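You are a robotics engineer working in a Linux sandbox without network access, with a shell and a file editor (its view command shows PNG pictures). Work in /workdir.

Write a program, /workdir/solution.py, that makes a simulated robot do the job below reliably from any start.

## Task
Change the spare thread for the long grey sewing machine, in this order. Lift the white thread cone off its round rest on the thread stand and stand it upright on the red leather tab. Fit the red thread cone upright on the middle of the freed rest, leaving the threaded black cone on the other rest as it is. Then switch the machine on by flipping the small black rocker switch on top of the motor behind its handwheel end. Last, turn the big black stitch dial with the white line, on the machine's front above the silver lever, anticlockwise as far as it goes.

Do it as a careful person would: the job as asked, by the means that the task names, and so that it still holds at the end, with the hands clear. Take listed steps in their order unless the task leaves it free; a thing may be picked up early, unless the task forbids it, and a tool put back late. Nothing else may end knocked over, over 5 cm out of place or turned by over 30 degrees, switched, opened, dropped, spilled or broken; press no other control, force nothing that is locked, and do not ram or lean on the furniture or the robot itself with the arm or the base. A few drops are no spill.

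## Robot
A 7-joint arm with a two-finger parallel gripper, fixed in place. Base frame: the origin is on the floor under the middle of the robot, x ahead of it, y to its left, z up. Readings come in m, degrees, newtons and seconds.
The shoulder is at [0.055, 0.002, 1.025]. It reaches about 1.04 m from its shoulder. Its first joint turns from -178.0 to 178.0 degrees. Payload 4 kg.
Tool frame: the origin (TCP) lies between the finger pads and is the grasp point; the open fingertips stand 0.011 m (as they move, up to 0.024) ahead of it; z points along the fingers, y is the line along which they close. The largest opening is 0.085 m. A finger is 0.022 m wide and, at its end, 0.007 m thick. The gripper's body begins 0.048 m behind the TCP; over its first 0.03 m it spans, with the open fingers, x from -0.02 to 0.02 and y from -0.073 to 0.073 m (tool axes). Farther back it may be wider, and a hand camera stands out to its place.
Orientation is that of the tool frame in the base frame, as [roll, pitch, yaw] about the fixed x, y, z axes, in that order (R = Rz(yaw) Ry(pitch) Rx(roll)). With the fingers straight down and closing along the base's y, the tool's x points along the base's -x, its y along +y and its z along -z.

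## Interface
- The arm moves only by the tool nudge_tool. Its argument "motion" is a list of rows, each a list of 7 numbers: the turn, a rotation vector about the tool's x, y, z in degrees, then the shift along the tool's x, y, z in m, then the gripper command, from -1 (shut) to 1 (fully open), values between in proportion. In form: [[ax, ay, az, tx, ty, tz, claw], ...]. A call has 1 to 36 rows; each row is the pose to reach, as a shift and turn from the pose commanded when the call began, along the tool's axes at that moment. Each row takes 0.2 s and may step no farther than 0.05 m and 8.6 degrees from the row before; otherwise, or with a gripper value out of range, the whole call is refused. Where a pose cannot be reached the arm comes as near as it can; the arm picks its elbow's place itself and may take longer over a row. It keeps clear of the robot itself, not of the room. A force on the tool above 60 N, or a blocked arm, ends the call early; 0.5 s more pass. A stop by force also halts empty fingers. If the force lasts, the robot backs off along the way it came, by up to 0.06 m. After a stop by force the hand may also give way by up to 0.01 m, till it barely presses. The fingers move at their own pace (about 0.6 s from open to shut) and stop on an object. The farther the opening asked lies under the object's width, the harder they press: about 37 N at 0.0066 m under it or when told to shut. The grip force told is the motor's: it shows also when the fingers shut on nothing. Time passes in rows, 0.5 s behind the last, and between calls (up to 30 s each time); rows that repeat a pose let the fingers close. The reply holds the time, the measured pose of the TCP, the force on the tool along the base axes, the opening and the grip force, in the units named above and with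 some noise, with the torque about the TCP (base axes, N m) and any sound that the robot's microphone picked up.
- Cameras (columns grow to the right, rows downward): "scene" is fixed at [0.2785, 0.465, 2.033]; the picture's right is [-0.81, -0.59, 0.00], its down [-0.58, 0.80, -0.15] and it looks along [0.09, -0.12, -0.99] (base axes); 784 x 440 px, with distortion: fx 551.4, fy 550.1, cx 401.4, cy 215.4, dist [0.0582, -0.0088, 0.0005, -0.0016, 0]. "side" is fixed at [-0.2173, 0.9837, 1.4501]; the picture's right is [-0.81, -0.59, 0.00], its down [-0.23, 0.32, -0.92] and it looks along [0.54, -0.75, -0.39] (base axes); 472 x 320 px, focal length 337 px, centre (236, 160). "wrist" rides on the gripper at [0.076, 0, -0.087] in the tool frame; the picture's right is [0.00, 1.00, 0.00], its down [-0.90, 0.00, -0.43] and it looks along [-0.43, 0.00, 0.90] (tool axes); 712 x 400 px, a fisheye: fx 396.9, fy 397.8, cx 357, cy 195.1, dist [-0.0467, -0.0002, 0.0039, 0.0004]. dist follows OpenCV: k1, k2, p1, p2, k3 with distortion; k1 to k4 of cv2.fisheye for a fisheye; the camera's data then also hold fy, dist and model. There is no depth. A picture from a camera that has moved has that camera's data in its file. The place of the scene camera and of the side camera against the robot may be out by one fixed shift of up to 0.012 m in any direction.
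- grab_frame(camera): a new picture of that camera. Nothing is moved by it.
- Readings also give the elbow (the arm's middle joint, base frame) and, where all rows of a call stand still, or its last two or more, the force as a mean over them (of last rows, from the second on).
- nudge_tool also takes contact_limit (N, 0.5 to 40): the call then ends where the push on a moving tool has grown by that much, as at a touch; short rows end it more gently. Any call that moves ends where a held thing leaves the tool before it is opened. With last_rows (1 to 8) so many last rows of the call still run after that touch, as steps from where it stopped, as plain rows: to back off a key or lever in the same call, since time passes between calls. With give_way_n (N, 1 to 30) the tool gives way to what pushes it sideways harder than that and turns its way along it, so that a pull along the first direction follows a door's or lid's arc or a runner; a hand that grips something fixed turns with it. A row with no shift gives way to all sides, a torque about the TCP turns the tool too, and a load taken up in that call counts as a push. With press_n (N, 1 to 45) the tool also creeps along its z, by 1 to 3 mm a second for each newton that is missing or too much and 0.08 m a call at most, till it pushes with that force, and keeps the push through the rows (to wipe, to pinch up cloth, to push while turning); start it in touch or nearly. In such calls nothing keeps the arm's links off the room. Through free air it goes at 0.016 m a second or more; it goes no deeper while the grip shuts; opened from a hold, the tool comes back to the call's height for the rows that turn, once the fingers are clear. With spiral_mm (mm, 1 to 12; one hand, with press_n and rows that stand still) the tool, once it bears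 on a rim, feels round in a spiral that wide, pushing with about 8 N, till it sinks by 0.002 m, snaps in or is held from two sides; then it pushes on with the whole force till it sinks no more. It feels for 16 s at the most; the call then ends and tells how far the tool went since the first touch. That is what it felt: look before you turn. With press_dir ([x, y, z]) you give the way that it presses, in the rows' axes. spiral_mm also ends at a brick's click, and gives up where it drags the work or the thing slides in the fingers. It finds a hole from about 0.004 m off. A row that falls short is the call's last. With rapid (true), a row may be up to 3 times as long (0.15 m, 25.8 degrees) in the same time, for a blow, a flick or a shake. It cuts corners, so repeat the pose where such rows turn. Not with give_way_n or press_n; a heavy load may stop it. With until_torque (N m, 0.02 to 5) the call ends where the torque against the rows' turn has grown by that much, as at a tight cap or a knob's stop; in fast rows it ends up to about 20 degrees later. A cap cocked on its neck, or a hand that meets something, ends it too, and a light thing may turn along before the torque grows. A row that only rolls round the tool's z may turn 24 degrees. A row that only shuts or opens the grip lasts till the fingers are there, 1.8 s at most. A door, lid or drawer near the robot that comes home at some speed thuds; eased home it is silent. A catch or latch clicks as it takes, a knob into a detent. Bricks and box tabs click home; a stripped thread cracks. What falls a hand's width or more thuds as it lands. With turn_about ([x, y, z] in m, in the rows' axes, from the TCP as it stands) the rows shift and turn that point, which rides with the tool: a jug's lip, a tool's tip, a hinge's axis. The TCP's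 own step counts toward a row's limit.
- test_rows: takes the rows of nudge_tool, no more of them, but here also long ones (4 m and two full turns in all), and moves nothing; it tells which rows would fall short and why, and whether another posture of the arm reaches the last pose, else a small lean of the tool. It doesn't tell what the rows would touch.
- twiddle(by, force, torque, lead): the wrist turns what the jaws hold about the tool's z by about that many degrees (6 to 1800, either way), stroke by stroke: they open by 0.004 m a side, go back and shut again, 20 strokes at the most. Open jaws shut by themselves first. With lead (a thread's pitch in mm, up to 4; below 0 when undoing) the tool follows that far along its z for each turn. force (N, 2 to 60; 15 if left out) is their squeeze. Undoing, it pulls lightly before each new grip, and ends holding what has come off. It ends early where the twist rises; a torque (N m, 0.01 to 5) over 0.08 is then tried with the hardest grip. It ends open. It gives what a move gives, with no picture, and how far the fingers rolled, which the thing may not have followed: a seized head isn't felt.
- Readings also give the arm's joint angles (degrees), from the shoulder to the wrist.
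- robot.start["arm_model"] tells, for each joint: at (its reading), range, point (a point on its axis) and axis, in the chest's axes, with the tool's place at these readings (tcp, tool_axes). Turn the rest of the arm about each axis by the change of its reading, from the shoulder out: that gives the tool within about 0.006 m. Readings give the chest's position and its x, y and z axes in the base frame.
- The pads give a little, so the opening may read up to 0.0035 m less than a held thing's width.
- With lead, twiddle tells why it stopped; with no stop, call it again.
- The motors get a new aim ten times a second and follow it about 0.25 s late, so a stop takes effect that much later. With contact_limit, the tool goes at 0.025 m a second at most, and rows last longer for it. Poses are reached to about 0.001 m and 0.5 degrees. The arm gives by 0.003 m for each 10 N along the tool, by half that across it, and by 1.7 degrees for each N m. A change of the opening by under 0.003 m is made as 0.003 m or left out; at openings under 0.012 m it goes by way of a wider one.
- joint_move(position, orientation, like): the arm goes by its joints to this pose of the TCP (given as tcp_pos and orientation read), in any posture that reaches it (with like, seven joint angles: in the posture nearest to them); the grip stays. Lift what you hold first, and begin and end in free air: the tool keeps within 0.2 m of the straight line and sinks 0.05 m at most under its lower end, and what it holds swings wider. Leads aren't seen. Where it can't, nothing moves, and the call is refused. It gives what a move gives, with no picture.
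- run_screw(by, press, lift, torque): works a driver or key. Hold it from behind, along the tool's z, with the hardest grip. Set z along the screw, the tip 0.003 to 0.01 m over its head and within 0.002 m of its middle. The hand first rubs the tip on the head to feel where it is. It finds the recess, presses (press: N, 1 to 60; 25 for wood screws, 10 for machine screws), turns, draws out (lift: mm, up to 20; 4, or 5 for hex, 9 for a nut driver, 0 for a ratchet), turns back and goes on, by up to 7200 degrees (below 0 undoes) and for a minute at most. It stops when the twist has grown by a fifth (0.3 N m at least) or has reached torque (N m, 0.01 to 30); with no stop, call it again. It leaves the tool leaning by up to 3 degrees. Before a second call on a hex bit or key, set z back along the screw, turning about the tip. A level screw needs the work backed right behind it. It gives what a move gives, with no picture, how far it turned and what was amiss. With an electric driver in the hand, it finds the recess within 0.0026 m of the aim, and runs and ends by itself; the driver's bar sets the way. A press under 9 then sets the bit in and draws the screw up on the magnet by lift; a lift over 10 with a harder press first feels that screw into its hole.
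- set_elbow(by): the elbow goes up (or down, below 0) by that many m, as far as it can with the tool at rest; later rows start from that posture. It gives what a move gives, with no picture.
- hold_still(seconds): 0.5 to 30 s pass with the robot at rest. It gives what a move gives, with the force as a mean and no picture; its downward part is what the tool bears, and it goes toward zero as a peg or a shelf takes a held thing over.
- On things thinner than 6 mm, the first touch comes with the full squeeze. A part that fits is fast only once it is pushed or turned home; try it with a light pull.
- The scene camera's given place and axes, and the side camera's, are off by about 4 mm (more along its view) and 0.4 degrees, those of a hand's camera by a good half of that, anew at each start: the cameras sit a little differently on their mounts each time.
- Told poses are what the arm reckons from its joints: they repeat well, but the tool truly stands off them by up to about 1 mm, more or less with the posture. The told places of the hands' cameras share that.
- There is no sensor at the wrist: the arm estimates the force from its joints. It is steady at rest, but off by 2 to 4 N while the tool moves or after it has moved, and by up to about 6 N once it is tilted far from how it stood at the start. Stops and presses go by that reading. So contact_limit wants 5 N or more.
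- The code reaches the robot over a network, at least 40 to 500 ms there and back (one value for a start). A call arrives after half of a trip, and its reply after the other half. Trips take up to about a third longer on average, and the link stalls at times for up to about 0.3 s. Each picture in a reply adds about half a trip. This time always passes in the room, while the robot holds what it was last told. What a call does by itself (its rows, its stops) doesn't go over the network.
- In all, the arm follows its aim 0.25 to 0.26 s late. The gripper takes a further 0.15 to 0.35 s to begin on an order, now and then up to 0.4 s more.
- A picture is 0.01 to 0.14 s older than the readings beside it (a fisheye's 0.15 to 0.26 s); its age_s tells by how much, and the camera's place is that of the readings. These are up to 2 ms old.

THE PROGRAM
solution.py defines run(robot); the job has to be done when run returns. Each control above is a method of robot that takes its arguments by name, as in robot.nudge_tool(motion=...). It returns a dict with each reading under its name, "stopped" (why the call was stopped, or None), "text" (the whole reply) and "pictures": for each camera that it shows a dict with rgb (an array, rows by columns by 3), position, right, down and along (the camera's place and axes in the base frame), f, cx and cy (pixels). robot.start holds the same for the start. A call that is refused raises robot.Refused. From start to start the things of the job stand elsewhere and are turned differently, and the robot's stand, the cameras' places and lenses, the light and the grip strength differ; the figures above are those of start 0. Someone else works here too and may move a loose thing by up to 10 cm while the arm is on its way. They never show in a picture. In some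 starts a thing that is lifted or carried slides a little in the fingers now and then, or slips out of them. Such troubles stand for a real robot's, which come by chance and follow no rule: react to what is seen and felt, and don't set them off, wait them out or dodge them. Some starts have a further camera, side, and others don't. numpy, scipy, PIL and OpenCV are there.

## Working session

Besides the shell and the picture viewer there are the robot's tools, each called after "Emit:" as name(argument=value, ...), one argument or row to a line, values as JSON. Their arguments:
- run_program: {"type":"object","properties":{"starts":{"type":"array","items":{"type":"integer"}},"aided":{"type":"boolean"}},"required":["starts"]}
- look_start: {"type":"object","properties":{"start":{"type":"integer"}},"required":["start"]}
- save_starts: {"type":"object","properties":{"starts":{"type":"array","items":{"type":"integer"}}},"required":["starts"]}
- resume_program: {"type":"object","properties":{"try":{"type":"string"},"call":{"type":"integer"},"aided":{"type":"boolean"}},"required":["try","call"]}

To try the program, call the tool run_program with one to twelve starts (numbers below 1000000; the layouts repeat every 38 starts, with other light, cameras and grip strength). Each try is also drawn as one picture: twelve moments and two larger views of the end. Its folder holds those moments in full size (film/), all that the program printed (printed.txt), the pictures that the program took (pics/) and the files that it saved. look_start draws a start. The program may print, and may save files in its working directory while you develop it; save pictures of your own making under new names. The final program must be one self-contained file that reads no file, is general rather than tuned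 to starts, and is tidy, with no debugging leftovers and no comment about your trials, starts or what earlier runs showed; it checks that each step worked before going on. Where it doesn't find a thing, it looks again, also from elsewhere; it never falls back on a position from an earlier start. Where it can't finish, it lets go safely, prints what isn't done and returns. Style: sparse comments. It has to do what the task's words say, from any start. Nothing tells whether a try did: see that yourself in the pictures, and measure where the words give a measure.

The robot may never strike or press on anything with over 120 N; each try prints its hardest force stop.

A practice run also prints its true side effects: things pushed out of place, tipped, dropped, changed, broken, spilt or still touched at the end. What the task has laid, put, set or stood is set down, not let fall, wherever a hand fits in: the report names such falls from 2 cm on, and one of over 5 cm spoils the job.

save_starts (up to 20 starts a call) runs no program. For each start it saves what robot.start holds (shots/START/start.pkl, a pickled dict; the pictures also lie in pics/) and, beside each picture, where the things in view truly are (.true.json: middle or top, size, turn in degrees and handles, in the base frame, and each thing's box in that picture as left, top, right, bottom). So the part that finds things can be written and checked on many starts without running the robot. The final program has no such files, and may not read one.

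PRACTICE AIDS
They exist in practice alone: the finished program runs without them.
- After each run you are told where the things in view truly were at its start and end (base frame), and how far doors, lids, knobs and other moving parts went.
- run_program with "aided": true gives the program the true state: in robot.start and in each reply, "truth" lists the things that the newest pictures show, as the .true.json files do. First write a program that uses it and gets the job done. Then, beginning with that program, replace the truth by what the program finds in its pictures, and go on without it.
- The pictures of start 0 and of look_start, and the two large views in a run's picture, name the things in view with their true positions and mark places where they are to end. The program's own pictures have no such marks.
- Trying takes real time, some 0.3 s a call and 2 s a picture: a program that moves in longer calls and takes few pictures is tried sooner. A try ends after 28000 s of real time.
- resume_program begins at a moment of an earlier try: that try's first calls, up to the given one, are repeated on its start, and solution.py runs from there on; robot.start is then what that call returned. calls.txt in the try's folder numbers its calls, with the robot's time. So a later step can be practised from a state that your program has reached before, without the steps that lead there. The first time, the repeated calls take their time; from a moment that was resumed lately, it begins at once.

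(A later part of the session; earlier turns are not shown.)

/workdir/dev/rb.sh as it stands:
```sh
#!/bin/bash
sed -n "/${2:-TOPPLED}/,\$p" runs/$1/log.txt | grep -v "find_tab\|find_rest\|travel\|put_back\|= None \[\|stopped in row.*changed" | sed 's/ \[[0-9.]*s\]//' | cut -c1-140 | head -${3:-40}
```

Emit:
run_program(
  starts=[9,13,14,15],
  aided=true,
)

```text
start 9: the program ran to its end; ended at 197 s after 104 calls; force stops 0; side effects: cone tipped; cone was dropped, not set down; cone was dropped, not set down; thread cone was let fall 11 cm into its place; picture: runs/014_start9/film.png
truly, at the start (base frame, m): thread cone middle [0.664, 0.566, 1.12], turned 90.0 degrees; leather tab middle [0.275, 0.241, 0.821], turned -63.0 degrees; thread cone middle [0.29, 0.35, 0.887], turned -20.0 degrees; free spool rest top [0.664, 0.566, 1.053], turned 90.0 degrees; machine power switch middle [0.493, 0.507, 1.015], turned to -12.0 degrees (shut -12.0, open 12.0); stitch length dial middle [0.348, 0.575, 0.925], turned to 60.0 degrees (shut 0.0, open 120.0); handwheel middle [0.412, 0.388, 0.984], turned to 0.0 degrees (shut 0.0, open 360.0)
truly, at the end (base frame, m): thread cone middle [0.273, 0.239, 0.89], turned 134.0 degrees; leather tab middle [0.275, 0.239, 0.821], turned -63.0 degrees; thread cone middle [0.362, 0.345, 0.844], turned -111.0 degrees; free spool rest top [0.664, 0.566, 1.053], turned 90.0 degrees; machine power switch middle [0.493, 0.507, 1.015], turned to -12.0 degrees (shut -12.0, open 12.0); stitch length dial middle [0.348, 0.575, 0.925], turned to 60.0 degrees (shut 0.0, open 120.0); handwheel middle [0.412, 0.388, 0.984], turned to 0.0 degrees (shut 0.0, open 360.0); oil reservoir lid middle [0.333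, 0.465, 0.886], turned to -0.0 degrees (shut 0.0, open 110.0); reverse lever middle [0.328, 0.575, 0.871], turned to -0.0 degrees (shut 0.0, open 22.0); winder tension knob middle [0.446, 0.634, 1.077], turned to 90.0 degrees (shut 0.0, open 180.0); thin cord middle [0.345, 0.628, 0.824]; thin cord middle [0.344, 0.629, 0.823]; thin cord middle [0.342, 0.637, 0.828]; thin cord middle [0.343, 0.638, 0.827]; thin cord middle [0.343, 0.637, 0.825]; thin cord middle [0.345, 0.634, 0.822]
truly, parts that move: machine power switch turns from -12 (shut) to 12 (open) degrees: -12 at the start, -12 to -12 on the way, -12 at the end; stitch length dial turns from 0 (shut) to 120 (open) degrees: 60 at the start, 60 to 60 on the way, 60 at the end; handwheel turns from 0 (shut) to 360 (open) degrees: 0 at the start, 0 to 0 on the way, 0 at the end; oil reservoir lid turns from 0 (shut) to 110 (open) degrees: -0 at the start, -0 to -0 on the way, -0 at the end; winder tension knob turns from 0 (shut) to 180 (open) degrees: 90 at the start, 90 to 90 on the way, 90 at the end; reverse lever turns from 0 (shut) to 22 (open) degrees: -0 at the start, -0 to -0 on the way, -0 at the end; bobbin winder latch turns from 0 (shut) to 46 (open) degrees: 0 at the start, 0 to 0 on the way, 0 at the end
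Stopped: there is no room to take the red cone and set it down. Not done: fitting the red cone on the rest; switching the machine on; turning the stitch dial to its stop; checking that both cones still stand in their places.

start 13: the program ran to its end; ended at 183 s after 114 calls; force stops 0; side effects: cone was dropped, not set down; picture: runs/014_start13/film.png
truly, at the start (base frame, m): thread cone middle [0.466, -0.664, 1.12], turned 0.0 degrees; leather tab middle [0.26, -0.231, 0.821], turned -12.0 degrees; thread cone middle [0.114, -0.591, 0.887], turned -176.0 degrees; free spool rest top [0.466, -0.664, 1.053], turned 0.0 degrees; machine power switch middle [0.407, -0.493, 1.015], turned to -12.0 degrees (shut -12.0, open 12.0); stitch length dial middle [0.475, -0.348, 0.925], turned to 60.0 degrees (shut 0.0, open 120.0); oil reservoir lid middle [0.365, -0.333, 0.886], turned to -0.0 degrees (shut 0.0, open 110.0)
truly, at the end (base frame, m): thread cone middle [0.261, -0.231, 0.89], turned 106.0 degrees; leather tab middle [0.262, -0.229, 0.821], turned -6.0 degrees; thread cone middle [0.466, -0.665, 1.12], turned 152.0 degrees; free spool rest top [0.466, -0.664, 1.053], turned 0.0 degrees; machine power switch middle [0.407, -0.493, 1.015], turned to -12.0 degrees (shut -12.0, open 12.0); stitch length dial middle [0.475, -0.348, 0.925], turned to 60.0 degrees (shut 0.0, open 120.0); sewing thread middle [0.403, -0.74, 1.248]; threaded cone middle [0.29, -0.73, 1.121], turned 0.0 degrees; winder tension knob middle [0.534, -0.446, 1.077], turned to 90.0 degrees (shut 0.0, open 180.0); handwheel middle [0.288, -0.412, 0.984], turned to 0.0 degrees (shut 0.0, open 360.0); slate webbing roll middle [0.395, -0.702,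 0.854], turned 0.0 degrees; wound bobbin middle [0.629, -0.422, 1.05], turned 0.0 degrees; large webbing roll middle [0.373, -0.695, 0.831], turned 130.0 degrees; bobbin winder latch middle [0.65, -0.437, 1.05], turned to 0.0 degrees (shut 0.0, open 46.0); cone holder peg middle [0.506, -0.625, 0.839], turned 0.0 degrees; sewing thread middle [0.732, -0.593, 1.19]
truly, parts that move: machine power switch turns from -12 (shut) to 12 (open) degrees: -12 at the start, -12 to -12 on the way, -12 at the end; stitch length dial turns from 0 (shut) to 120 (open) degrees: 60 at the start, 60 to 60 on the way, 60 at the end; oil reservoir lid turns from 0 (shut) to 110 (open) degrees: -0 at the start, -0 to -0 on the way, -0 at the end; handwheel turns from 0 (shut) to 360 (open) degrees: 0 at the start, 0 to 0 on the way, 0 at the end; winder tension knob turns from 0 (shut) to 180 (open) degrees: 90 at the start, 90 to 90 on the way, 90 at the end; reverse lever turns from 0 (shut) to 22 (open) degrees: -0 at the start, -0 to -0 on the way, -0 at the end; bobbin winder latch turns from 0 (shut) to 46 (open) degrees: 0 at the start, 0 to 0 on the way, 0 at the end
All steps are done.

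start 14: the program ran to its end; ended at 295 s after 140 calls; force stops 0; side effects: cone tipped; cone on the floor; cone was dropped, not set down; thread cone was let fall 86 cm into its place; picture: runs/014_start14/film.png
truly, at the start (base frame, m): thread cone middle [0.564, 0.566, 1.12], turned 90.0 degrees; leather tab middle [0.247, 0.339, 0.821], turned -123.0 degrees; thread cone middle [0.468, 0.206, 0.887], turned 104.0 degrees; free spool rest top [0.564, 0.566, 1.053], turned 90.0 degrees; machine power switch middle [0.393, 0.507, 1.015], turned to -12.0 degrees (shut -12.0, open 12.0); stitch length dial middle [0.248, 0.575, 0.925], turned to 60.0 degrees (shut 0.0, open 120.0); handwheel middle [0.312, 0.388, 0.984], turned to 0.0 degrees (shut 0.0, open 360.0)
truly, at the end (base frame, m): thread cone middle [0.246, 0.341, 0.89], turned -37.0 degrees; leather tab middle [0.251, 0.339, 0.821], turned -116.0 degrees; thread cone middle [0.392, -0.138, 0.024], turned -42.0 degrees; free spool rest top [0.564, 0.566, 1.053], turned 90.0 degrees; machine power switch middle [0.393, 0.507, 1.015], turned to -12.0 degrees (shut -12.0, open 12.0); stitch length dial middle [0.248, 0.575, 0.925], turned to 60.0 degrees (shut 0.0, open 120.0); handwheel middle [0.312, 0.388, 0.984], turned to 0.0 degrees (shut 0.0, open 360.0); threaded cone middle [0.63, 0.39, 1.121], turned 90.0 degrees; oil reservoir lid middle [0.233, 0.465, 0.886], turned to -0.0 degrees (shut 0.0, open 110.0); winder tension knob middle [0.346, 0.634, 1.077], turned to 90.0 degrees (shut 0.0, open 180.0); sewing thread middle [0.64, 0.503, 1.248]
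truly, parts that move: machine power switch turns from -12 (shut) to 12 (open) degrees: -12 at the start, -12 to -12 on the way, -12 at the end; stitch length dial turns from 0 (shut) to 120 (open) degrees: 60 at the start, 60 to 60 on the way, 60 at the end; handwheel turns from 0 (shut) to 360 (open) degrees: 0 at the start, 0 to 0 on the way, 0 at the end; oil reservoir lid turns from 0 (shut) to 110 (open) degrees: -0 at the start, -0 to -0 on the way, -0 at the end; reverse lever turns from 0 (shut) to 22 (open) degrees: -0 at the start, -0 to -0 on the way, -0 at the end; winder tension knob turns from 0 (shut) to 180 (open) degrees: 90 at the start, 90 to 90 on the way, 90 at the end; bobbin winder latch turns from 0 (shut) to 46 (open) degrees: 0 at the start, 0 to 0 on the way, 0 at the end
Stopped: the red cone is not in sight. Not done: fitting the red cone on the rest; switching the machine on; turning the stitch dial to its stop; checking that both cones still stand in their places.

start 15: the program ran to its end; ended at 84 s after 46 calls; force stops 0; side effects: cone tipped; cone was dropped, not set down; picture: runs/014_start15/film.png
truly, at the start (base frame, m): thread cone middle [0.564, 0.566, 1.12], turned 90.0 degrees; leather tab middle [0.217, 0.306, 0.821], turned -131.0 degrees; thread cone middle [0.382, 0.22, 0.887], turned 122.0 degrees; free spool rest top [0.564, 0.566, 1.053], turned 90.0 degrees; machine power switch middle [0.392, 0.507, 1.015], turned to -12.0 degrees (shut -12.0, open 12.0); stitch length dial middle [0.248, 0.575, 0.925], turned to 60.0 degrees (shut 0.0, open 120.0); handwheel middle [0.312, 0.388, 0.984], turned to 0.0 degrees (shut 0.0, open 360.0); threaded cone middle [0.63, 0.39, 1.121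], turned 90.0 degrees
truly, at the end (base frame, m): thread cone middle [0.282, 0.367, 0.843], turned 121.0 degrees; leather tab middle [0.208, 0.296, 0.821], turned -116.0 degrees; thread cone middle [0.382, 0.22, 0.887], turned 122.0 degrees; free spool rest top [0.564, 0.566, 1.053], turned 90.0 degrees; machine power switch middle [0.392, 0.507, 1.015], turned to -12.0 degrees (shut -12.0, open 12.0); stitch length dial middle [0.248, 0.575, 0.925], turned to 60.0 degrees (shut 0.0, open 120.0); handwheel middle [0.312, 0.388, 0.984], turned to 0.0 degrees (shut 0.0, open 360.0); oil reservoir lid middle [0.233, 0.465, 0.886], turned to -0.0 degrees (shut 0.0, open 110.0); winder tension knob middle [0.346, 0.635, 1.077], turned to 90.0 degrees (shut 0.0, open 180.0); reverse lever middle [0.228, 0.575, 0.871], turned to -0.0 degrees (shut 0.0, open 22.0); thin cord middle [0.245, 0.628, 0.824]; thin cord middle [0.244, 0.629, 0.823]; wound bobbin middle [0.322, 0.729, 1.05], turned 90.0 degrees; thin cord middle [0.242, 0.637, 0.828]; thin cord middle [0.242, 0.638, 0.827]; thin cord middle [0.245, 0.634, 0.822]
truly, parts that move: machine power switch turns from -12 (shut) to 12 (open) degrees: -12 at the start, -12 to -12 on the way, -12 at the end; stitch length dial turns from 0 (shut) to 120 (open) degrees: 60 at the start, 60 to 60 on the way, 60 at the end; handwheel turns from 0 (shut) to 360 (open) degrees: 0 at the start, 0 to 0 on the way, 0 at the end; oil reservoir lid turns from 0 (shut) to 110 (open) degrees: -0 at the start, -0 to -0 on the way, -0 at the end; winder tension knob turns from 0 (shut) to 180 (open) degrees: 90 at the start, 90 to 90 on the way, 90 at the end; reverse lever turns from 0 (shut) to 22 (open) degrees: -0 at the start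, -0 to -0 on the way, -0 at the end; bobbin winder latch turns from 0 (shut) to 46 (open) degrees: 0 at the start, 0 to 0 on the way, 0 at the end
Stopped: there is no room to take the white cone and set it down. Not done: standing the white cone on the leather tab; fitting the red cone on the rest; switching the machine on; turning the stitch dial to its stop; checking that both cones still stand in their places.
```

```bash
cd /workdir && for s in 9 13 14 15; do echo == $s; dev/rb.sh 014_start$s TOPPLED 32; done
```

```text
== 9
TOPPLED white 2
  55.2 !! put Dropped [-359.7,-295.6,943.9]@0.0
  55.2 > recover [-359.7,-295.6,943.9]@0.0
  59.8 > search white
  61.0   find_cone scene09 white share 0.76 = [-360.7,-358.7,820.0]@0.0
  61.0   find_cone scene09 white lying share 0.68 = [-357.3,-224.9,852.8] LYING[ 0.98 -0.17 -0.12]@168.0
  77.5   find_cone wrist10 white share 0.83 = [-364.6,-361.4,820.0]@0.0
  77.5 > pick white
  88.1   find_cone wrist11 white share 0.97 = [-364.9,-360.7,820.0]@0.0
  91.4   find_cone wrist12 white share 0.97 = [-364.7,-360.5,820.0]@0.0
  99.2 > put 
 101.9   find_cone scene14 red share 0.79 = [-374.1,-219.1,820.0]@0.0
 115.8   lower spot [-390.2,-325.5,823.0] foot [-390.6,-325.6,821.2]@0.1 F [2.  0.8 0.8] = True
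 122.8   find_cone wrist15 white share 0.97 = [-391.0,-325.9,821.5]@0.0
 127.8   find_cone wrist16 white share 0.99 = [-390.4,-325.9,821.5]@0.0
 127.8   seated white = True
 127.8 > pick red
 145.6   find_cone wrist17 red share 0.85 = [-373.9,-213.7,820.0]@0.0
 148.7   find_cone wrist18 red share 0.91 = [-373.9,-213.9,820.0]@0.0
 159.8   * stopped in row 12: the arm was blocked (hand on something outside); the commanded pose is now the measured one [] F [1.3, 1.5, -3
TOPPLED red 0
 161.5 > recover [-343.0,-219.7,948.6]@0.0
 164.5   * stopped in row 1: the arm was blocked; the commanded pose is now the measured one [] F [3.0, 2.7, -2.2] M [-0.37, -0.35, -0.87] z
 166.3 > search red
 178.4   find_cone wrist21 red lying share 0.73 = [-368.5,-208.8,851.8] LYING[ 0.98 -0.15 -0.09]@167.8
 186.5   find_cone wrist23 red lying share 0.68 = [-370.2,-207.9,852.3] LYING[ 0.98 -0.15 -0.09]@-179.7
 186.5 > pick red
 189.2 !! pick Failed there is no room to take the red cone and set it down
 189.2 > pick red
 191.3 !! pick Failed there is no room to take the red cone and set it down
 191.3 > pick red
 193.2 !! pick Failed there is no room to take the red cone and set it down
== 13
TOPPLED white 0
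  45.0 !! put Dropped [-453.2,-182.7,939.1]@0.0
  45.0 > recover [-453.2,-182.7,939.1]@0.0
  49.0 > search white
  50.1   find_cone wrist08 white lying share 0.65 = [-519.6,-151.6,852.9] LYING[-0.67  0.73 -0.12]@-48.0
  50.1   find_cone scene09 white share 0.56 = [-322.4,-166.1,820.0]@0.0
  50.1   find_cone scene09 white lying share 0.77 = [-308.8,-308.9,852.1] LYING[ 0.66 -0.74 -0.12]@132.0
  59.0   find_cone wrist10 white share 0.91 = [-439.4,-214.9,820.0]@0.0
  59.0   find_cone scene11 white share 0.59 = [-373.4,-175.7,820.0]@0.0
  59.0   find_cone scene11 white lying share 0.75 = [-491.2,-59.6,853.3] LYING[ 0.3  -0.95 -0.12]@108.0
  65.4   find_cone scene13 white share 0.91 = [-439.6,-213.4,820.0]@0.0
  65.4 > pick white
  73.6   find_cone wrist14 white share 0.93 = [-439.8,-215.5,820.0]@0.0
  76.2   find_cone wrist15 white share 1.00 = [-439.5,-215.7,820.0]@0.0
  83.4 > put 
  85.7   find_cone scene17 red share 0.83 = [-72.1,-352.7,820.0]@0.0
  97.4   lower spot [-432.9,-206.1,823.0] foot [-432.8,-206.1,820.0]@-0.1 F [-2.3  0.8  0.5] = True
 103.8   find_cone wrist18 white share 0.93 = [-433.2,-206.4,821.5]@0.0
 103.8   seated white = True
 103.8 > pick red
 114.0   find_cone wrist19 red share 0.97 = [-72.8,-352.4,820.0]@0.0
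 116.5   find_cone wrist20 red share 0.97 = [-72.7,-352.5,820.0]@0.0
 127.7   *  ['out of reach, approached as far as the arm can: row 11 (row 11: joint 6 at its end (1 is at the shoulder); short by 0.003 m an
 129.3   *  ['heard: thud'] F [-1.0, 1.1, -0.5] M [-0.18, -0.13, -0.4] z 0.969
TOPPLED red 1
 129.3 > recover [-109.9,-351.4,933.1]@0.0
 133.7 > search red
 141.2   find_cone wrist23 red share 0.88 = [-86.1,-356.3,820.0]@0.0
 141.2   find_cone scene24 red share 0.88 = [-85.8,-359.0,820.0]@0.0
 141.2 > pick red
 148.7   find_cone wrist25 red share 0.98 = [-86.7,-358.6,820.0]@0.0
 151.2   find_cone wrist26 red share 0.97 = [-86.7,-358.8,820.0]@0.0
== 14
TOPPLED white 1
  66.8 !! put Dropped [-373.2,-164.1,933.1]@0.0
  66.8 > recover [-373.2,-164.1,933.1]@0.0
  69.6   *  ["out of reach, approached as far as the arm can: row 1 (row 1: the arm would meet the robot's body; short by 0.015 m and 0.0 de
  71.3 > search white
  72.6   find_cone scene09 white lying share 0.78 = [-409.8,-152.0,852.8] LYING[-0.35  0.93 -0.12]@-72.0
  78.1   *  ["out of reach, approached as far as the arm can: row 2 (row 2: the arm would meet the robot's body; short by 0.011 m and 0.0 de
  86.2   find_cone wrist10 white lying share 0.57 = [-364.2,-137.0,853.2] LYING[-0.23  0.96 -0.12]@-72.0
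  86.2   find_cone scene11 white share 0.74 = [-481.0,-208.9,820.0]@0.0
  86.2   find_cone scene11 white lying share 0.83 = [-481.2,-92.8,853.2] LYING[ 0.12 -0.98 -0.12]@96.0
  98.1   find_cone wrist12 white lying share 0.72 = [-407.9,-151.5,852.0] LYING[-0.28  0.95 -0.13]@-72.1
  98.1 > pick white
 122.4   find_cone wrist13 white lying share 0.76 = [-407.7,-153.4,849.6] LYING[-0.28  0.95 -0.14]@-72.2
 125.9   find_cone wrist14 white lying share 0.82 = [-407.2,-154.4,849.6] LYING[-0.28  0.95 -0.14]@-72.3
 134.2 > put 
 147.4   find_cone scene16 red share 0.88 = [-95.9,-361.9,820.0]@0.0
 163.3   lower spot [-318.5,-223.4,823.0] foot [-317.3,-224.1,823.7]@-15.0 F [-0.5 -2.   3.9] = True
 170.4   find_cone wrist17 white share 0.93 = [-318.9,-224.1,821.5]@0.0
 170.4   seated white = True
 170.4 > pick red
 195.6   find_cone wrist18 red share 0.93 = [-97.3,-359.9,820.0]@0.0
 198.6   find_cone wrist19 red share 0.96 = [-97.6,-360.0,820.0]@0.0
 211.6   *  ['heard: thud, thud'] F [3.2, -0.3, 1.4] M [-0.05, 0.04, 0.46] z 0.9703
TOPPLED red 2
 211.6 > recover [-56.6,-360.1,941.0]@0.0
 217.0 > search red
 293.4 !! search Failed the red cone is not in sight
 293.4 !! recover Failed the red cone is not in sight
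Stopped: the red cone is not in sight. Not done: fitting the red cone on the rest; switching the machine on; turning the stitch dial to its 
== 15
TOPPLED white 1
  56.9 !! put Dropped [-332.9,-198.5,941.4]@0.0
  56.9 > recover [-332.9,-198.5,941.4]@0.0
  61.8 > search white
  62.9   find_cone wrist08 white lying share 0.93 = [-348.8,-217.4,853.1] LYING[ 0.96  0.25 -0.12]@-168.0
  62.9   find_cone scene09 white share 0.58 = [-371.1,-218.9,820.0]@0.0
  62.9   find_cone scene09 white lying share 0.77 = [-200.0,-235.5,852.0] LYING[-0.99 -0.1  -0.12]@0.0
  73.5   find_cone wrist10 white lying share 0.70 = [-340.8,-215.7,853.5] LYING[ 0.96  0.27 -0.12]@-156.0
  73.5 > pick white
  76.0 !! pick Failed there is no room to take the white cone and set it down
  76.0 > pick white
  78.0 !! pick Failed there is no room to take the white cone and set it down
  78.0 > pick white
  79.9 !! pick Failed there is no room to take the white cone and set it down
  79.9 > pick white
  81.8 !! pick Failed there is no room to take the white cone and set it down
  81.8 > pick white
  83.7 !! pick Failed there is no room to take the white cone and set it down
Stopped: there is no room to take the white cone and set it down. Not done: standing the white cone on the leather tab; fitting the red cone
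```

```bash
cd /workdir && ls && wc -l src/*.py && cat build.sh && cat src/i_cones.py
```

```text
__pycache__
build.sh
dev
lib.py
pics
runs
shots
solution.py
src
start0
v
   84 src/a_geom.py
   79 src/b_kin.py
  196 src/c_room.py
  155 src/d_arm.py
  155 src/e_view.py
  262 src/f_find.py
   50 src/g_eyes.py
  201 src/h_survey.py
  178 src/i_cones.py
  130 src/j_controls.py
 1490 total
#!/bin/bash
cd /workdir; cat src/[a-z]_*.py > lib.py; cat lib.py "$@" > solution.py; python3 -m py_compile solution.py


# Low grips leave a cone room to slide before its taper lets it out: pitch, height, how far short of the axis.
GRIPS = [pose(vec(-short, 0, height), aim(0, pitch))
         for pitch, height, short in ((30, 0.05, 0), (20, 0.05, 0), (40, 0.062, 0.004), (50, 0.076, 0.004))]
GRIP_COSTS = vec(0, 0.3, 2, 5)
LET_GO = 0.07


class Porter:
    """Moves the cones."""

    def __init__(self, survey):
        self.survey, self.arm, self.room = survey, survey.arm, survey.room
        self.name = self.source = None

    def move(self, name):
        trouble = f"the {name} cone does not stay where it belongs"
        for _ in range(6):
            try:
                if self.arm.held is None:
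                    self.pick(name)
                self.put(lambda: self.survey.spot(name))
                if self.survey.seated(name):
                    return
            except Dropped as drop:
                self.recover(drop.args[0])
            except Failed as failure:
                trouble = str(failure)
                self.put_back()
        raise Failed(trouble)

    def way_out(self, foot):
        """Shifts that lift a cone, by way of the side where something overhangs it."""
        def shifts(d):
            return np.array([0.015 * Z, 0.018 * Z + d / 2, 0.02 * Z + d, 0.06 * Z + d, 0.1 * Z + d])

        def merit(d):
            gaps = self.room.free(foot + shifts(d)[:, None] + CONE_BALLS[:, :3], self.name, False) - CONE_BALLS[:, 3]
            return np.minimum(gaps.min(1), 0.025).mean() - 0.02 * np.linalg.norm(d)

        return shifts(max([0 * X, *(0.06 * level(np.arange(0, 360, 22.5)))], key=merit))

    def rate(self, cone, grips, gap, backwards=False):
        """Ways from before a cone to a grip and on up with it, and the grip that each option has."""
        lifts, ways, costs = self.way_out(cone[:3, 3]), [], []
        for grip in grips:
            for heading in HEADINGS:
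                G = cone @ pose(0 * Z, turn(Z, heading)) @ grip
                for back, cost in ((0.1, 0), (0.07, 2)):
                    way = [G @ pose(-back * Z), G @ pose(-0.05 * Z), G] + [shifted(G, d) for d in lifts]
                    ways.append(way[::-1] if backwards else way)
                    costs.append(cost)
        options = self.arm.rate(ways, gap, self.name, costs=costs)
        return options, options.way * len(grips) // len(ways)

    def plan(self):
        """The ways to take the cone, with the cost of carrying it on from there."""
        cone = self.room.cones[self.name]
        picks, grip = self.rate(cone, GRIPS, OPEN)
        puts, put_grip = self.rate(pose(self.survey.spot(self.name)), GRIPS, LET_GO, True)
        if not np.isin(grip, put_grip).any():
            raise Failed(f"there is no room to take the {self.name} cone and set it down")
        carry = np.where(grip[:, None] == put_grip, 2 * apart(picks.last, puts.first) + puts.cost, np.inf)
        picks.cost += GRIP_COSTS[grip] + carry.min(1)
        empty, tried = 0.5 * apart(picks.first, [self.arm.q])[:, 0], np.zeros(len(grip), bool)
        del self.room.cones[self.name]
        for _ in range(6):
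            k = np.argmin(picks.cost + empty)
            if tried[k] or np.isinf(picks.cost[k]):
                break
            ends = [e for e in np.argsort(carry[k])[:15] if np.isfinite(carry[k, e])]
            held = inverse(picks.ways[picks.way[k], 2]) @ cone
            cost = self.room.route(picks.last[k], puts.first[ends], puts.cost[ends] / 2, 0.05, held, standing(cone))[0]
            alike = (apart(picks.last, picks.last[[k]])[:, 0] < 0.8) & (grip == grip[k]) & ~tried
            picks.cost[alike] += min(2 * cost - carry[k].min(), 30)
            tried |= alike
        self.room.cones[self.name] = cone
        picks.cost = 2 * (picks.cost + 3 * ~tried)
        return picks

    def pick(self, name):
        arm, self.name = self.arm, name
        for _ in range(6):
            arm.fingers(OPEN)
            planned, options = self.room.cones[name], self.plan()
            way = options.ways[arm.reach(options)]
            for stage, step in ((way[1], 0.02), (way[2], 0.01)):
                cone = self.survey.close_up(name)
                if cone is None or np.linalg.norm(waist(cone) - waist(planned)) > 0.01:
                    break
                off = waist(cone) - waist(planned)
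                if arm.line(shifted(stage, off), step=step):
                    break
            else:
                arm.fingers(0)
                if 0.04 < arm.gap < 0.06 and arm.reply["grasp_force"] > 10:
                    self.source = vec(*cone[:2, 3], cone[2, 3] if standing(cone) else TABLE)
                    arm.hold(shifted(cone, -arm.tool[:3, 1] * waist(inverse(arm.tool) @ cone)[1]))
                    del self.room.cones[name]
                    if arm.line(*(shifted(T, off) for T in way[3:]), step=0.01):
                        raise Failed(f"the {name} cone met something as it was lifted")
                    return
                arm.fingers(OPEN)
            arm.line(way[0])
            if cone is None:
                self.survey.search(name)
        raise Failed(f"the {name} cone could not be gripped")

    def put(self, find_spot):
        arm = self.arm
        for _ in range(5):
            spot = find_spot()
            options = self.rate(pose(spot), [inverse(arm.held)], LET_GO, True)[0]
            way = options.ways[arm.reach(options, standing(arm.tool @ arm.held))]
            if self.name == "white":
                for view in (self.survey.eyes.wrist(), *self.survey.glance()):
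                    self.survey.note(view)
            if np.linalg.norm(find_spot() - spot) < 0.008:
                if self.lower(find_spot(), self.way_out(spot)[::-1]):
                    return self.release(np.linalg.norm(way[-1, :3, 3] - way[-3, :3, 3]))
                arm.line(*way[4::-1], step=0.01)
        raise Failed(f"the {self.name} cone could not be set down")

    def lower(self, spot, shifts):
        """Brings the held cone down by way of the shifts; tells whether it is felt to stand on the spot."""
        arm = self.arm
        for shift in shifts[1:]:
            for _ in range(3):
                foot = (arm.target @ arm.held)[:3, 3]
                if not arm.line(shifted(arm.target, spot + shift - foot), step=0.005, contact_limit=8):
                    break
            else:
                return False
        touch = np.inf
        for _ in range(6):
            depth = min(0.05, arm.target[2, 3] - spot[2] - 0.035)
            if depth > 0.002 and arm.line(shifted(arm.target, -depth * Z), step=0.0015, contact_limit=6):
                # The force reading is rough, so the touch has to come twice at one height.
                if touch - arm.tool[2, 3] < 0.002:
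                    return (arm.tool @ arm.held)[2, 3] < spot[2] + 0.012
                touch = arm.tool[2, 3]
        return False

    def release(self, back):
        arm = self.arm
        foot = (arm.tool @ arm.held)[:3, 3]
        height = REST_TOP if foot[2] > 1 else TABLE + TAB[2] / 2
        self.room.cones[self.name] = pose(vec(*foot[:2], height))
        arm.fingers(LET_GO)
        arm.line(arm.target @ pose(-back * Z), step=0.015)
        arm.fingers(OPEN)

    def put_back(self):
        """Sets a held cone down where it was taken or, failing that, on the nearest free part of the table."""
        if self.arm.held is None:
            return
        places = self.survey.table(0.06, radius=0.3)
        places = places[(self.room.free(places + 0.1 * Z, supports=False) > 0.09)
                        & (places[:, :2] > np.add(TABLE_BOX[0][:2], 0.06)).all(1)]
        places = places[np.argsort(np.linalg.norm(places - self.arm.tool[:3, 3], axis=1))]
        for spot in (self.source, *places[:4]):
            try:
                return self.put(lambda: spot)
            except Dropped as drop:
                return self.recover(drop.args[0])
            except Failed:
                continue

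    def recover(self, cone):
        """After a drop: out of the way, then look for the cone."""
        foot = cone[:3, 3]
        on_rest = np.hypot(*foot[:2]) < 0.05 and foot[2] > REST_TOP - 0.02
        self.room.cones[self.name] = pose(vec(*foot[:2], REST_TOP if on_rest else TABLE))
        self.arm.fingers(LET_GO)
        self.arm.slide(-0.08 * self.arm.target[:3, 2], self.name)
        self.arm.fingers(OPEN)
        self.survey.search(self.name)
```

```bash
cd /workdir && cat src/j_controls.py && cat src/h_survey.py
```

```text
ROCKER_LOOKS = [(ROCKER, 0.17, 0, 78, 90), (ROCKER, 0.2, 90, 70), (ROCKER, 0.2, 0, 60), (ROCKER, 0.25, 45, 80)]
DIAL_LOOKS = [(DIAL, 0.19, 0, 24), (DIAL, 0.22, 20, 36), (DIAL, 0.22, -20, 36), (DIAL, 0.25, 0, 48)]
DIAL_STOP = 60  # where the white line stands at the anticlockwise stop


def tip_on(point, R):
    """The pose that puts the lowest edge of the shut fingertips on a point."""
    corners = np.array([(x, y, fingertip(0)) for x in (-0.011, 0.011) for y in (-0.007, 0.007)]) @ R.T
    return pose(point - corners[corners[:, 2] < corners[:, 2].min() + 0.0005].mean(0), R)


def see(survey, looks, find, read, what):
    """A control's place and setting."""
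    for view in survey.looks(looks):
        place = find(view)
        setting = None if place is None else read(view, place)
        if setting is not None:
            return place, setting
    raise Failed(f"the {what} is not in sight")


def press_rocker(arm, point, most):
    """Pushes on a slant, the way the rocker's top goes, in small steps till it clicks."""
    slant, ways, costs = vec(0.5, 0, -0.866), [], []
    for pitch in (70, 60, 50):
        for heading in range(-90, 91, 30):
            for roll in (0, 180, 90, -90):
                start = tip_on(point - 0.004 * slant, aim(heading, pitch, roll))
                ways.append([shifted(start, height * Z) for height in (0.055, 0.03, 0.01)])
                costs.append(np.sqrt(abs(heading) / 5) + (70 - pitch) / 5 + 2 * (roll % 180 > 0))
    arm.fingers(0)
    above, _, near = ways[arm.reach(arm.rate(ways, 0, costs=costs))]
    start = shifted(near, -0.01 * Z)
    arm.line(start, step=0.008)
    idle = arm.force
    for depth in np.arange(0.003, 0.045, 0.0015):
        stopped = arm.line(shifted(start, depth * slant))
        if stopped or "click" in arm.reply["text"] or np.linalg.norm(arm.force - idle) > most:
            break
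        if start[2, 3] - arm.tool[2, 3] > 0.016 + most * 0.0002:
            break
    arm.line(shifted(arm.tool, 0.015 * Z), above, step=0.008)
    arm.fingers(OPEN)


def switch_on(survey):
    presses = [(0.004, 25), (0.0025, 35), (0.0055, 45), (0.004, 50)]
    while True:
        rocker, on = see(survey, ROCKER_LOOKS, find_rocker, read_rocker, "rocker switch")
        if on:
            return
        if not presses:
            raise Failed("the rocker switch does not flip")
        offset, most = presses.pop(0)
        press_rocker(survey.arm, rocker + vec(offset, 0, 0.0053), most)


def about_dial(face, T, degrees):
    """A pose turned anticlockwise about the dial's axis."""
    return pose(face, turn(-X, degrees)) @ pose(-face) @ T


def dial_ways(arm, face, sweep):
    ways, costs = [], []
    for tilt in (0, 15, 30, 45, 60):
        for roll in (0, 180):
            R, s = aim(0, tilt, roll), np.sin(np.radians(tilt))
            grip = pose(face + (DIAL_DEPTH - 0.005 - 0.011 * s) * X - fingertip(0.055) * R[:, 2] - 0.007 * s * s * Z, R)
            for lead in range(-30, 31, 10):
                turned = [about_dial(face, grip, lead + d * sweep) for d in np.linspace(-0.5, 0.5, 5)]
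                ways.append([turned[0] @ pose(-0.07 * Z), turned[0] @ pose(-0.035 * Z), *turned,
                             turned[-1] @ pose(-0.05 * Z)])
                costs.append(tilt / 20)
    return arm.rate(ways, 0.066, least=0.001, costs=costs)


def turn_dial(survey):
    """Turns the dial a little past where its stop should be, or till the stop is felt, then reads its line."""
    arm, grip, before = survey.arm, 0.05, None
    for _ in range(7):
        face, line = see(survey, DIAL_LOOKS, find_dial, read_dial, "dial")
        left = DIAL_STOP - line
        if left < 2.5 or (left < 5 and before is not None and line - before < 1):
            return
        if before is not None and line - before < 5:
            grip = max(grip - 0.004, 0.04)
        before = line
        for sweep in (left + 10, min(left + 10, 42), min(left + 10, 28)):
            options = dial_ways(arm, face, sweep)
            if len(options.way):
                break
        arm.fingers(0.07)
        way = options.ways[arm.reach(options)]
        if not arm.line(way[2], step=0.01):
            arm.fingers(grip)
            free = np.clip(left - 8, 0, sweep)
            if not arm.rows([about_dial(face, way[2], d) for d in np.arange(3, free, 3)]):
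                arm.rows([about_dial(face, way[2], d) for d in np.arange(free, sweep, 1.0)], until_torque=0.7)
            arm.fingers(0.07)
        arm.line(arm.target @ pose(-0.05 * Z), step=0.01)
        arm.fingers(OPEN)
    raise Failed("the dial does not come to its stop")


def check_cones(porter):
    for name in ("red", "white"):
        if not porter.survey.seated(name):
            porter.move(name)
    next(porter.survey.looks(OVERVIEWS), None)


def run(robot):
    survey = Survey(Arm(robot))
    porter = Porter(survey)
    steps = [("finding the things on the bench", survey.begin),
             ("standing the white cone on the leather tab", lambda: porter.move("white")),
             ("fitting the red cone on the rest", lambda: porter.move("red")),
             ("switching the machine on", lambda: switch_on(survey)),
             ("turning the stitch dial to its stop", lambda: turn_dial(survey)),
             ("checking that both cones still stand in their places", lambda: check_cones(porter))]
    for k, (_, step) in enumerate(steps):
        try:
            step()
        except (Failed, robot.Refused) as trouble:
            porter.put_back()
            print(f"Stopped: {trouble}. Not done: {'; '.join(what for what, _ in steps[k:])}.")
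            return
    print("All steps are done.")


# Hand camera views of the work area: target, distance, heading, pitch.
OVERVIEWS = [(vec(-0.25, -0.24, TABLE), 0.46, 90, 80), (vec(-0.4, -0.27, TABLE), 0.38, 45, 65),
             (vec(-0.13, -0.29, TABLE), 0.38, 110, 65), (vec(-0.3, -0.25, TABLE), 0.4, 90, 45),
             (vec(-0.42, -0.12, TABLE), 0.38, 0, 65)]
CONE_ENDS = np.outer((0, CONE_HEIGHT), Z)
ROUND_A_CONE = [(0.28, 90, 60), (0.3, 0, 70), (0.28, 180, 55), (0.28, 60, 35)]


def first(results):
    return next((result for result in results if result is not None), None)


class Survey:
    """Finds the bench and keeps track of the cones and the tab on it."""

    def __init__(self, arm):
        self.arm, self.room, self.eyes = arm, arm.room, Eyes(arm)
        self.scene = self.tab = None

    def begin(self):
        view = self.rough_bench()
        self.room.cones["white"] = pose(REST_TOP * Z)
        if view is not None:
            self.note(view)
        for view in self.looks(OVERVIEWS):
            T = fit_bench(view, np.eye(4), (0.02, 0.02, 0, 0, 0, 2))
            if T is not None:
                self.room.bench, self.room.doubt = self.room.bench @ T, 0.005
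                view.camera = inverse(T) @ view.camera
                break
        else:
            raise Failed("the hand camera does not find the bench")
        views = chain([view], self.sweep())
        while self.tab is None or "red" not in self.room.cones:
            view = next(views, None)
            if view is None:
                raise Failed("the leather tab is not in sight" if self.tab is None else "the red cone is not in sight")
            self.note(view)
        self.centre_on_rest()

    def rough_bench(self):
        """Places the bench from the fixed cameras; gives the scene camera's view, if that could be matched to it."""
        for lift in (0, 0.1, 0.1):
            if lift:
                self.arm.line(shifted(self.arm.target, lift * Z), contact_limit=8)
            for name in ("scene", "side"):
                if name not in self.arm.robot.start["pictures"]:
                    continue
                picture = self.eyes.grab(name)
                view = View(picture, camera_pose(picture))
                T = find_bench(view)
                T = None if T is None else fit_bench(view, T, (0.015, 0.015, 0.008, 0.4, 0.4, 2))
                if T is not None:
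                    yaw = np.degrees(np.arctan2(T[1, 0], T[0, 0]))
                    self.room.bench, self.room.doubt = pose(apply(T, TABLE * Z) * (X + Y), turn(Z, yaw)), 0.025
                    if name == "side":
                        return None
                    self.scene = view.camera = inverse(T) @ view.camera
                    return view
        raise Failed("the bench is not in sight")

    def centre_on_rest(self):
        cone, rest = self.inspect("white", find_rest)
        if rest is None:
            raise Failed("the white cone on its rest is not in sight")
        off = rest - REST_TOP * Z
        self.room.bench, self.room.doubt = self.room.bench @ pose(off), 0.0
        self.room.cones["white"] = shifted(cone, -off)

    def glance(self):
        """The scene camera's view, if it has been matched to the bench."""
        if self.scene is not None:
            yield View(self.eyes.grab("scene"), self.scene)

    def looks(self, places, **options):
        for place in places:
            try:
                yield self.eyes.look(*place, **options)
            except Failed:
                continue

    def sweep(self):
        yield from self.glance()
        for view in self.looks(OVERVIEWS[1:] + OVERVIEWS[:1]):
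            yield view
            yield from self.glance()

    def round(self, name):
        """Near views of a cone: from where the hand is, then from other sides."""
        middle = waist(self.room.cones[name])
        camera = self.arm.tool @ self.eyes.mount
        if np.linalg.norm(middle - camera[:3, 3]) < 0.32 and angle(middle - camera[:3, 3], camera[:3, 2]) < 25:
            yield self.eyes.wrist()
        yield from self.looks([(middle, *place) for place in ROUND_A_CONE], skip=name)

    def table(self, step, height=TABLE, middle=vec(-0.25, -0.2, 0), radius=0.45):
        """The free places of the table."""
        P = grid(vec(*middle[:2], height), radius, step)
        return P[(P[:, :2] > TABLE_BOX[0][:2]).all(1) & (distance(P + 0.015 * Z, BENCH_BOXES, BENCH_DRUMS) > 0.015)]

    def unmasked(self, view):
        """A view without what the known cones cover."""
        cones = list(self.room.cones.values()) + ([] if self.arm.held is None else [self.arm.tool @ self.arm.held])
        return view.without(*(apply(T, CONE_HULL) for T in cones))

    def note(self, view):
        """Takes over the places of the red cone on the table and of the tab, where a view shows them."""
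        red = find_cone(view, "red", cone_guesses(view, "red", self.table(0.005)))
        if red is not None:
            self.room.cones["red"] = red
        tab = find_tab(self.unmasked(view), self.table(0.006, TABLE + TAB[2]))
        if tab is not None:
            self.tab = tab

    def inspect(self, name, find_support):
        """A standing cone and its support, measured in one view."""
        last, cone = self.room.cones[name], None
        for view in self.round(name):
            seen = find_cone(view, name, [last, *cone_guesses(view, name, grid(last[:3, 3], 0.05, 0.004))])
            if seen is not None:
                cone = self.room.cones[name] = seen
                support = find_support(self.unmasked(view))
                if support is not None:
                    return cone, support
        return cone, None

    def spot(self, name):
        """Where a cone is to stand: the middle of the rest, or as near the tab's middle as there is room."""
        if name == "red":
            return REST_TOP * Z
        shifts = np.array([(x, y, 0) for x in np.linspace(-0.02, 0.02, 9) for y in (-0.006, -0.003, 0, 0.003, 0.006)])
        spots = apply(self.tab, shifts)
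        clear = (self.room.free(spots[:, None] + CONE_BALLS[:, :3], name, False) - CONE_BALLS[:, 3]).min(1)
        return spots[np.argmax(np.minimum(clear, 0.012) - np.abs(shifts) @ vec(0.15, 0.4, 0))]

    def seated(self, name):
        """Whether a cone is seen to stand where it belongs."""
        near, tabs = self.table(0.004, TABLE + TAB[2], self.room.cones[name][:3, 3], 0.15), [self.tab]

        def confirm_tab(view):
            """Much of the tab is hidden under the cone, so two sightings have to agree."""
            tab = find_tab(view, near, 0.3)
            if tab is None or any(np.linalg.norm((tab - T)[:3, 3]) < 0.007 for T in tabs):
                return tab
            tabs.append(tab)
            return None

        cone, support = self.inspect(name, find_rest if name == "red" else confirm_tab)
        if cone is None:
            self.search(name)
            return False
        if name == "red":
            return np.linalg.norm(cone[:3, 3] - (REST_TOP * Z if support is None else support)) < 0.007
        if support is None:
            support = first(confirm_tab(self.unmasked(view)) for view in self.sweep())
        if support is None:
            raise Failed("the leather tab is not in sight")
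        self.tab = support
        return np.linalg.norm(cone[:3, 3] - self.spot(name)) < 0.01

    def close_up(self, name):
        """The pose of the cone before the hand, or None."""
        last, view = self.room.cones[name], self.eyes.wrist()
        foot = last[:3, 3] if standing(last) else vec(*last[:2, 3], TABLE)
        for radius in (0.02, 0.05 if foot[2] > 1 else 0.13):
            cone = find_cone(view, name, [last, *cone_guesses(view, name, grid(foot, radius, 0.005), not standing(last))])
            if cone is not None:
                self.room.cones[name] = cone
                return cone
        return None

    def search(self, name):
        """Looks for a cone, standing or lying, round where it was, till two views from different places agree."""
        last, seen = self.room.cones[name][:3, 3], []
        places = ((grid(REST_TOP * Z, 0.05, 0.004), False), (self.table(0.005, TABLE, last, 0.4), False),
                  (self.table(0.01, TABLE, last, 0.4), True))

        def views():
            yield self.eyes.wrist()
            yield from self.glance()
            self.arm.slide(0.12 * Z)
            for heading, cone in ((90, self.room.cones[name]), (0, seen[-1][0] if seen else self.room.cones[name])):
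                yield from self.looks([(waist(cone), 0.33, heading, 80, 90)], skip=name)
                yield from self.glance()
            yield from self.sweep()

        for view in views():
            eye = view.camera[:3, 3]
            for feet, lying in places:
                cone = find_cone(view, name, cone_guesses(view, name, feet, lying))
                if cone is None:
                    continue
                for other, other_eye in seen:
                    miss = np.linalg.norm(apply(cone, CONE_ENDS) - apply(other, CONE_ENDS), axis=1).max()
                    if miss < 0.015 and np.linalg.norm(eye - other_eye) > 0.05:
                        self.room.cones[name] = cone
                        return
                seen.append((cone, eye))
        raise Failed(f"the {name} cone is not in sight")
```

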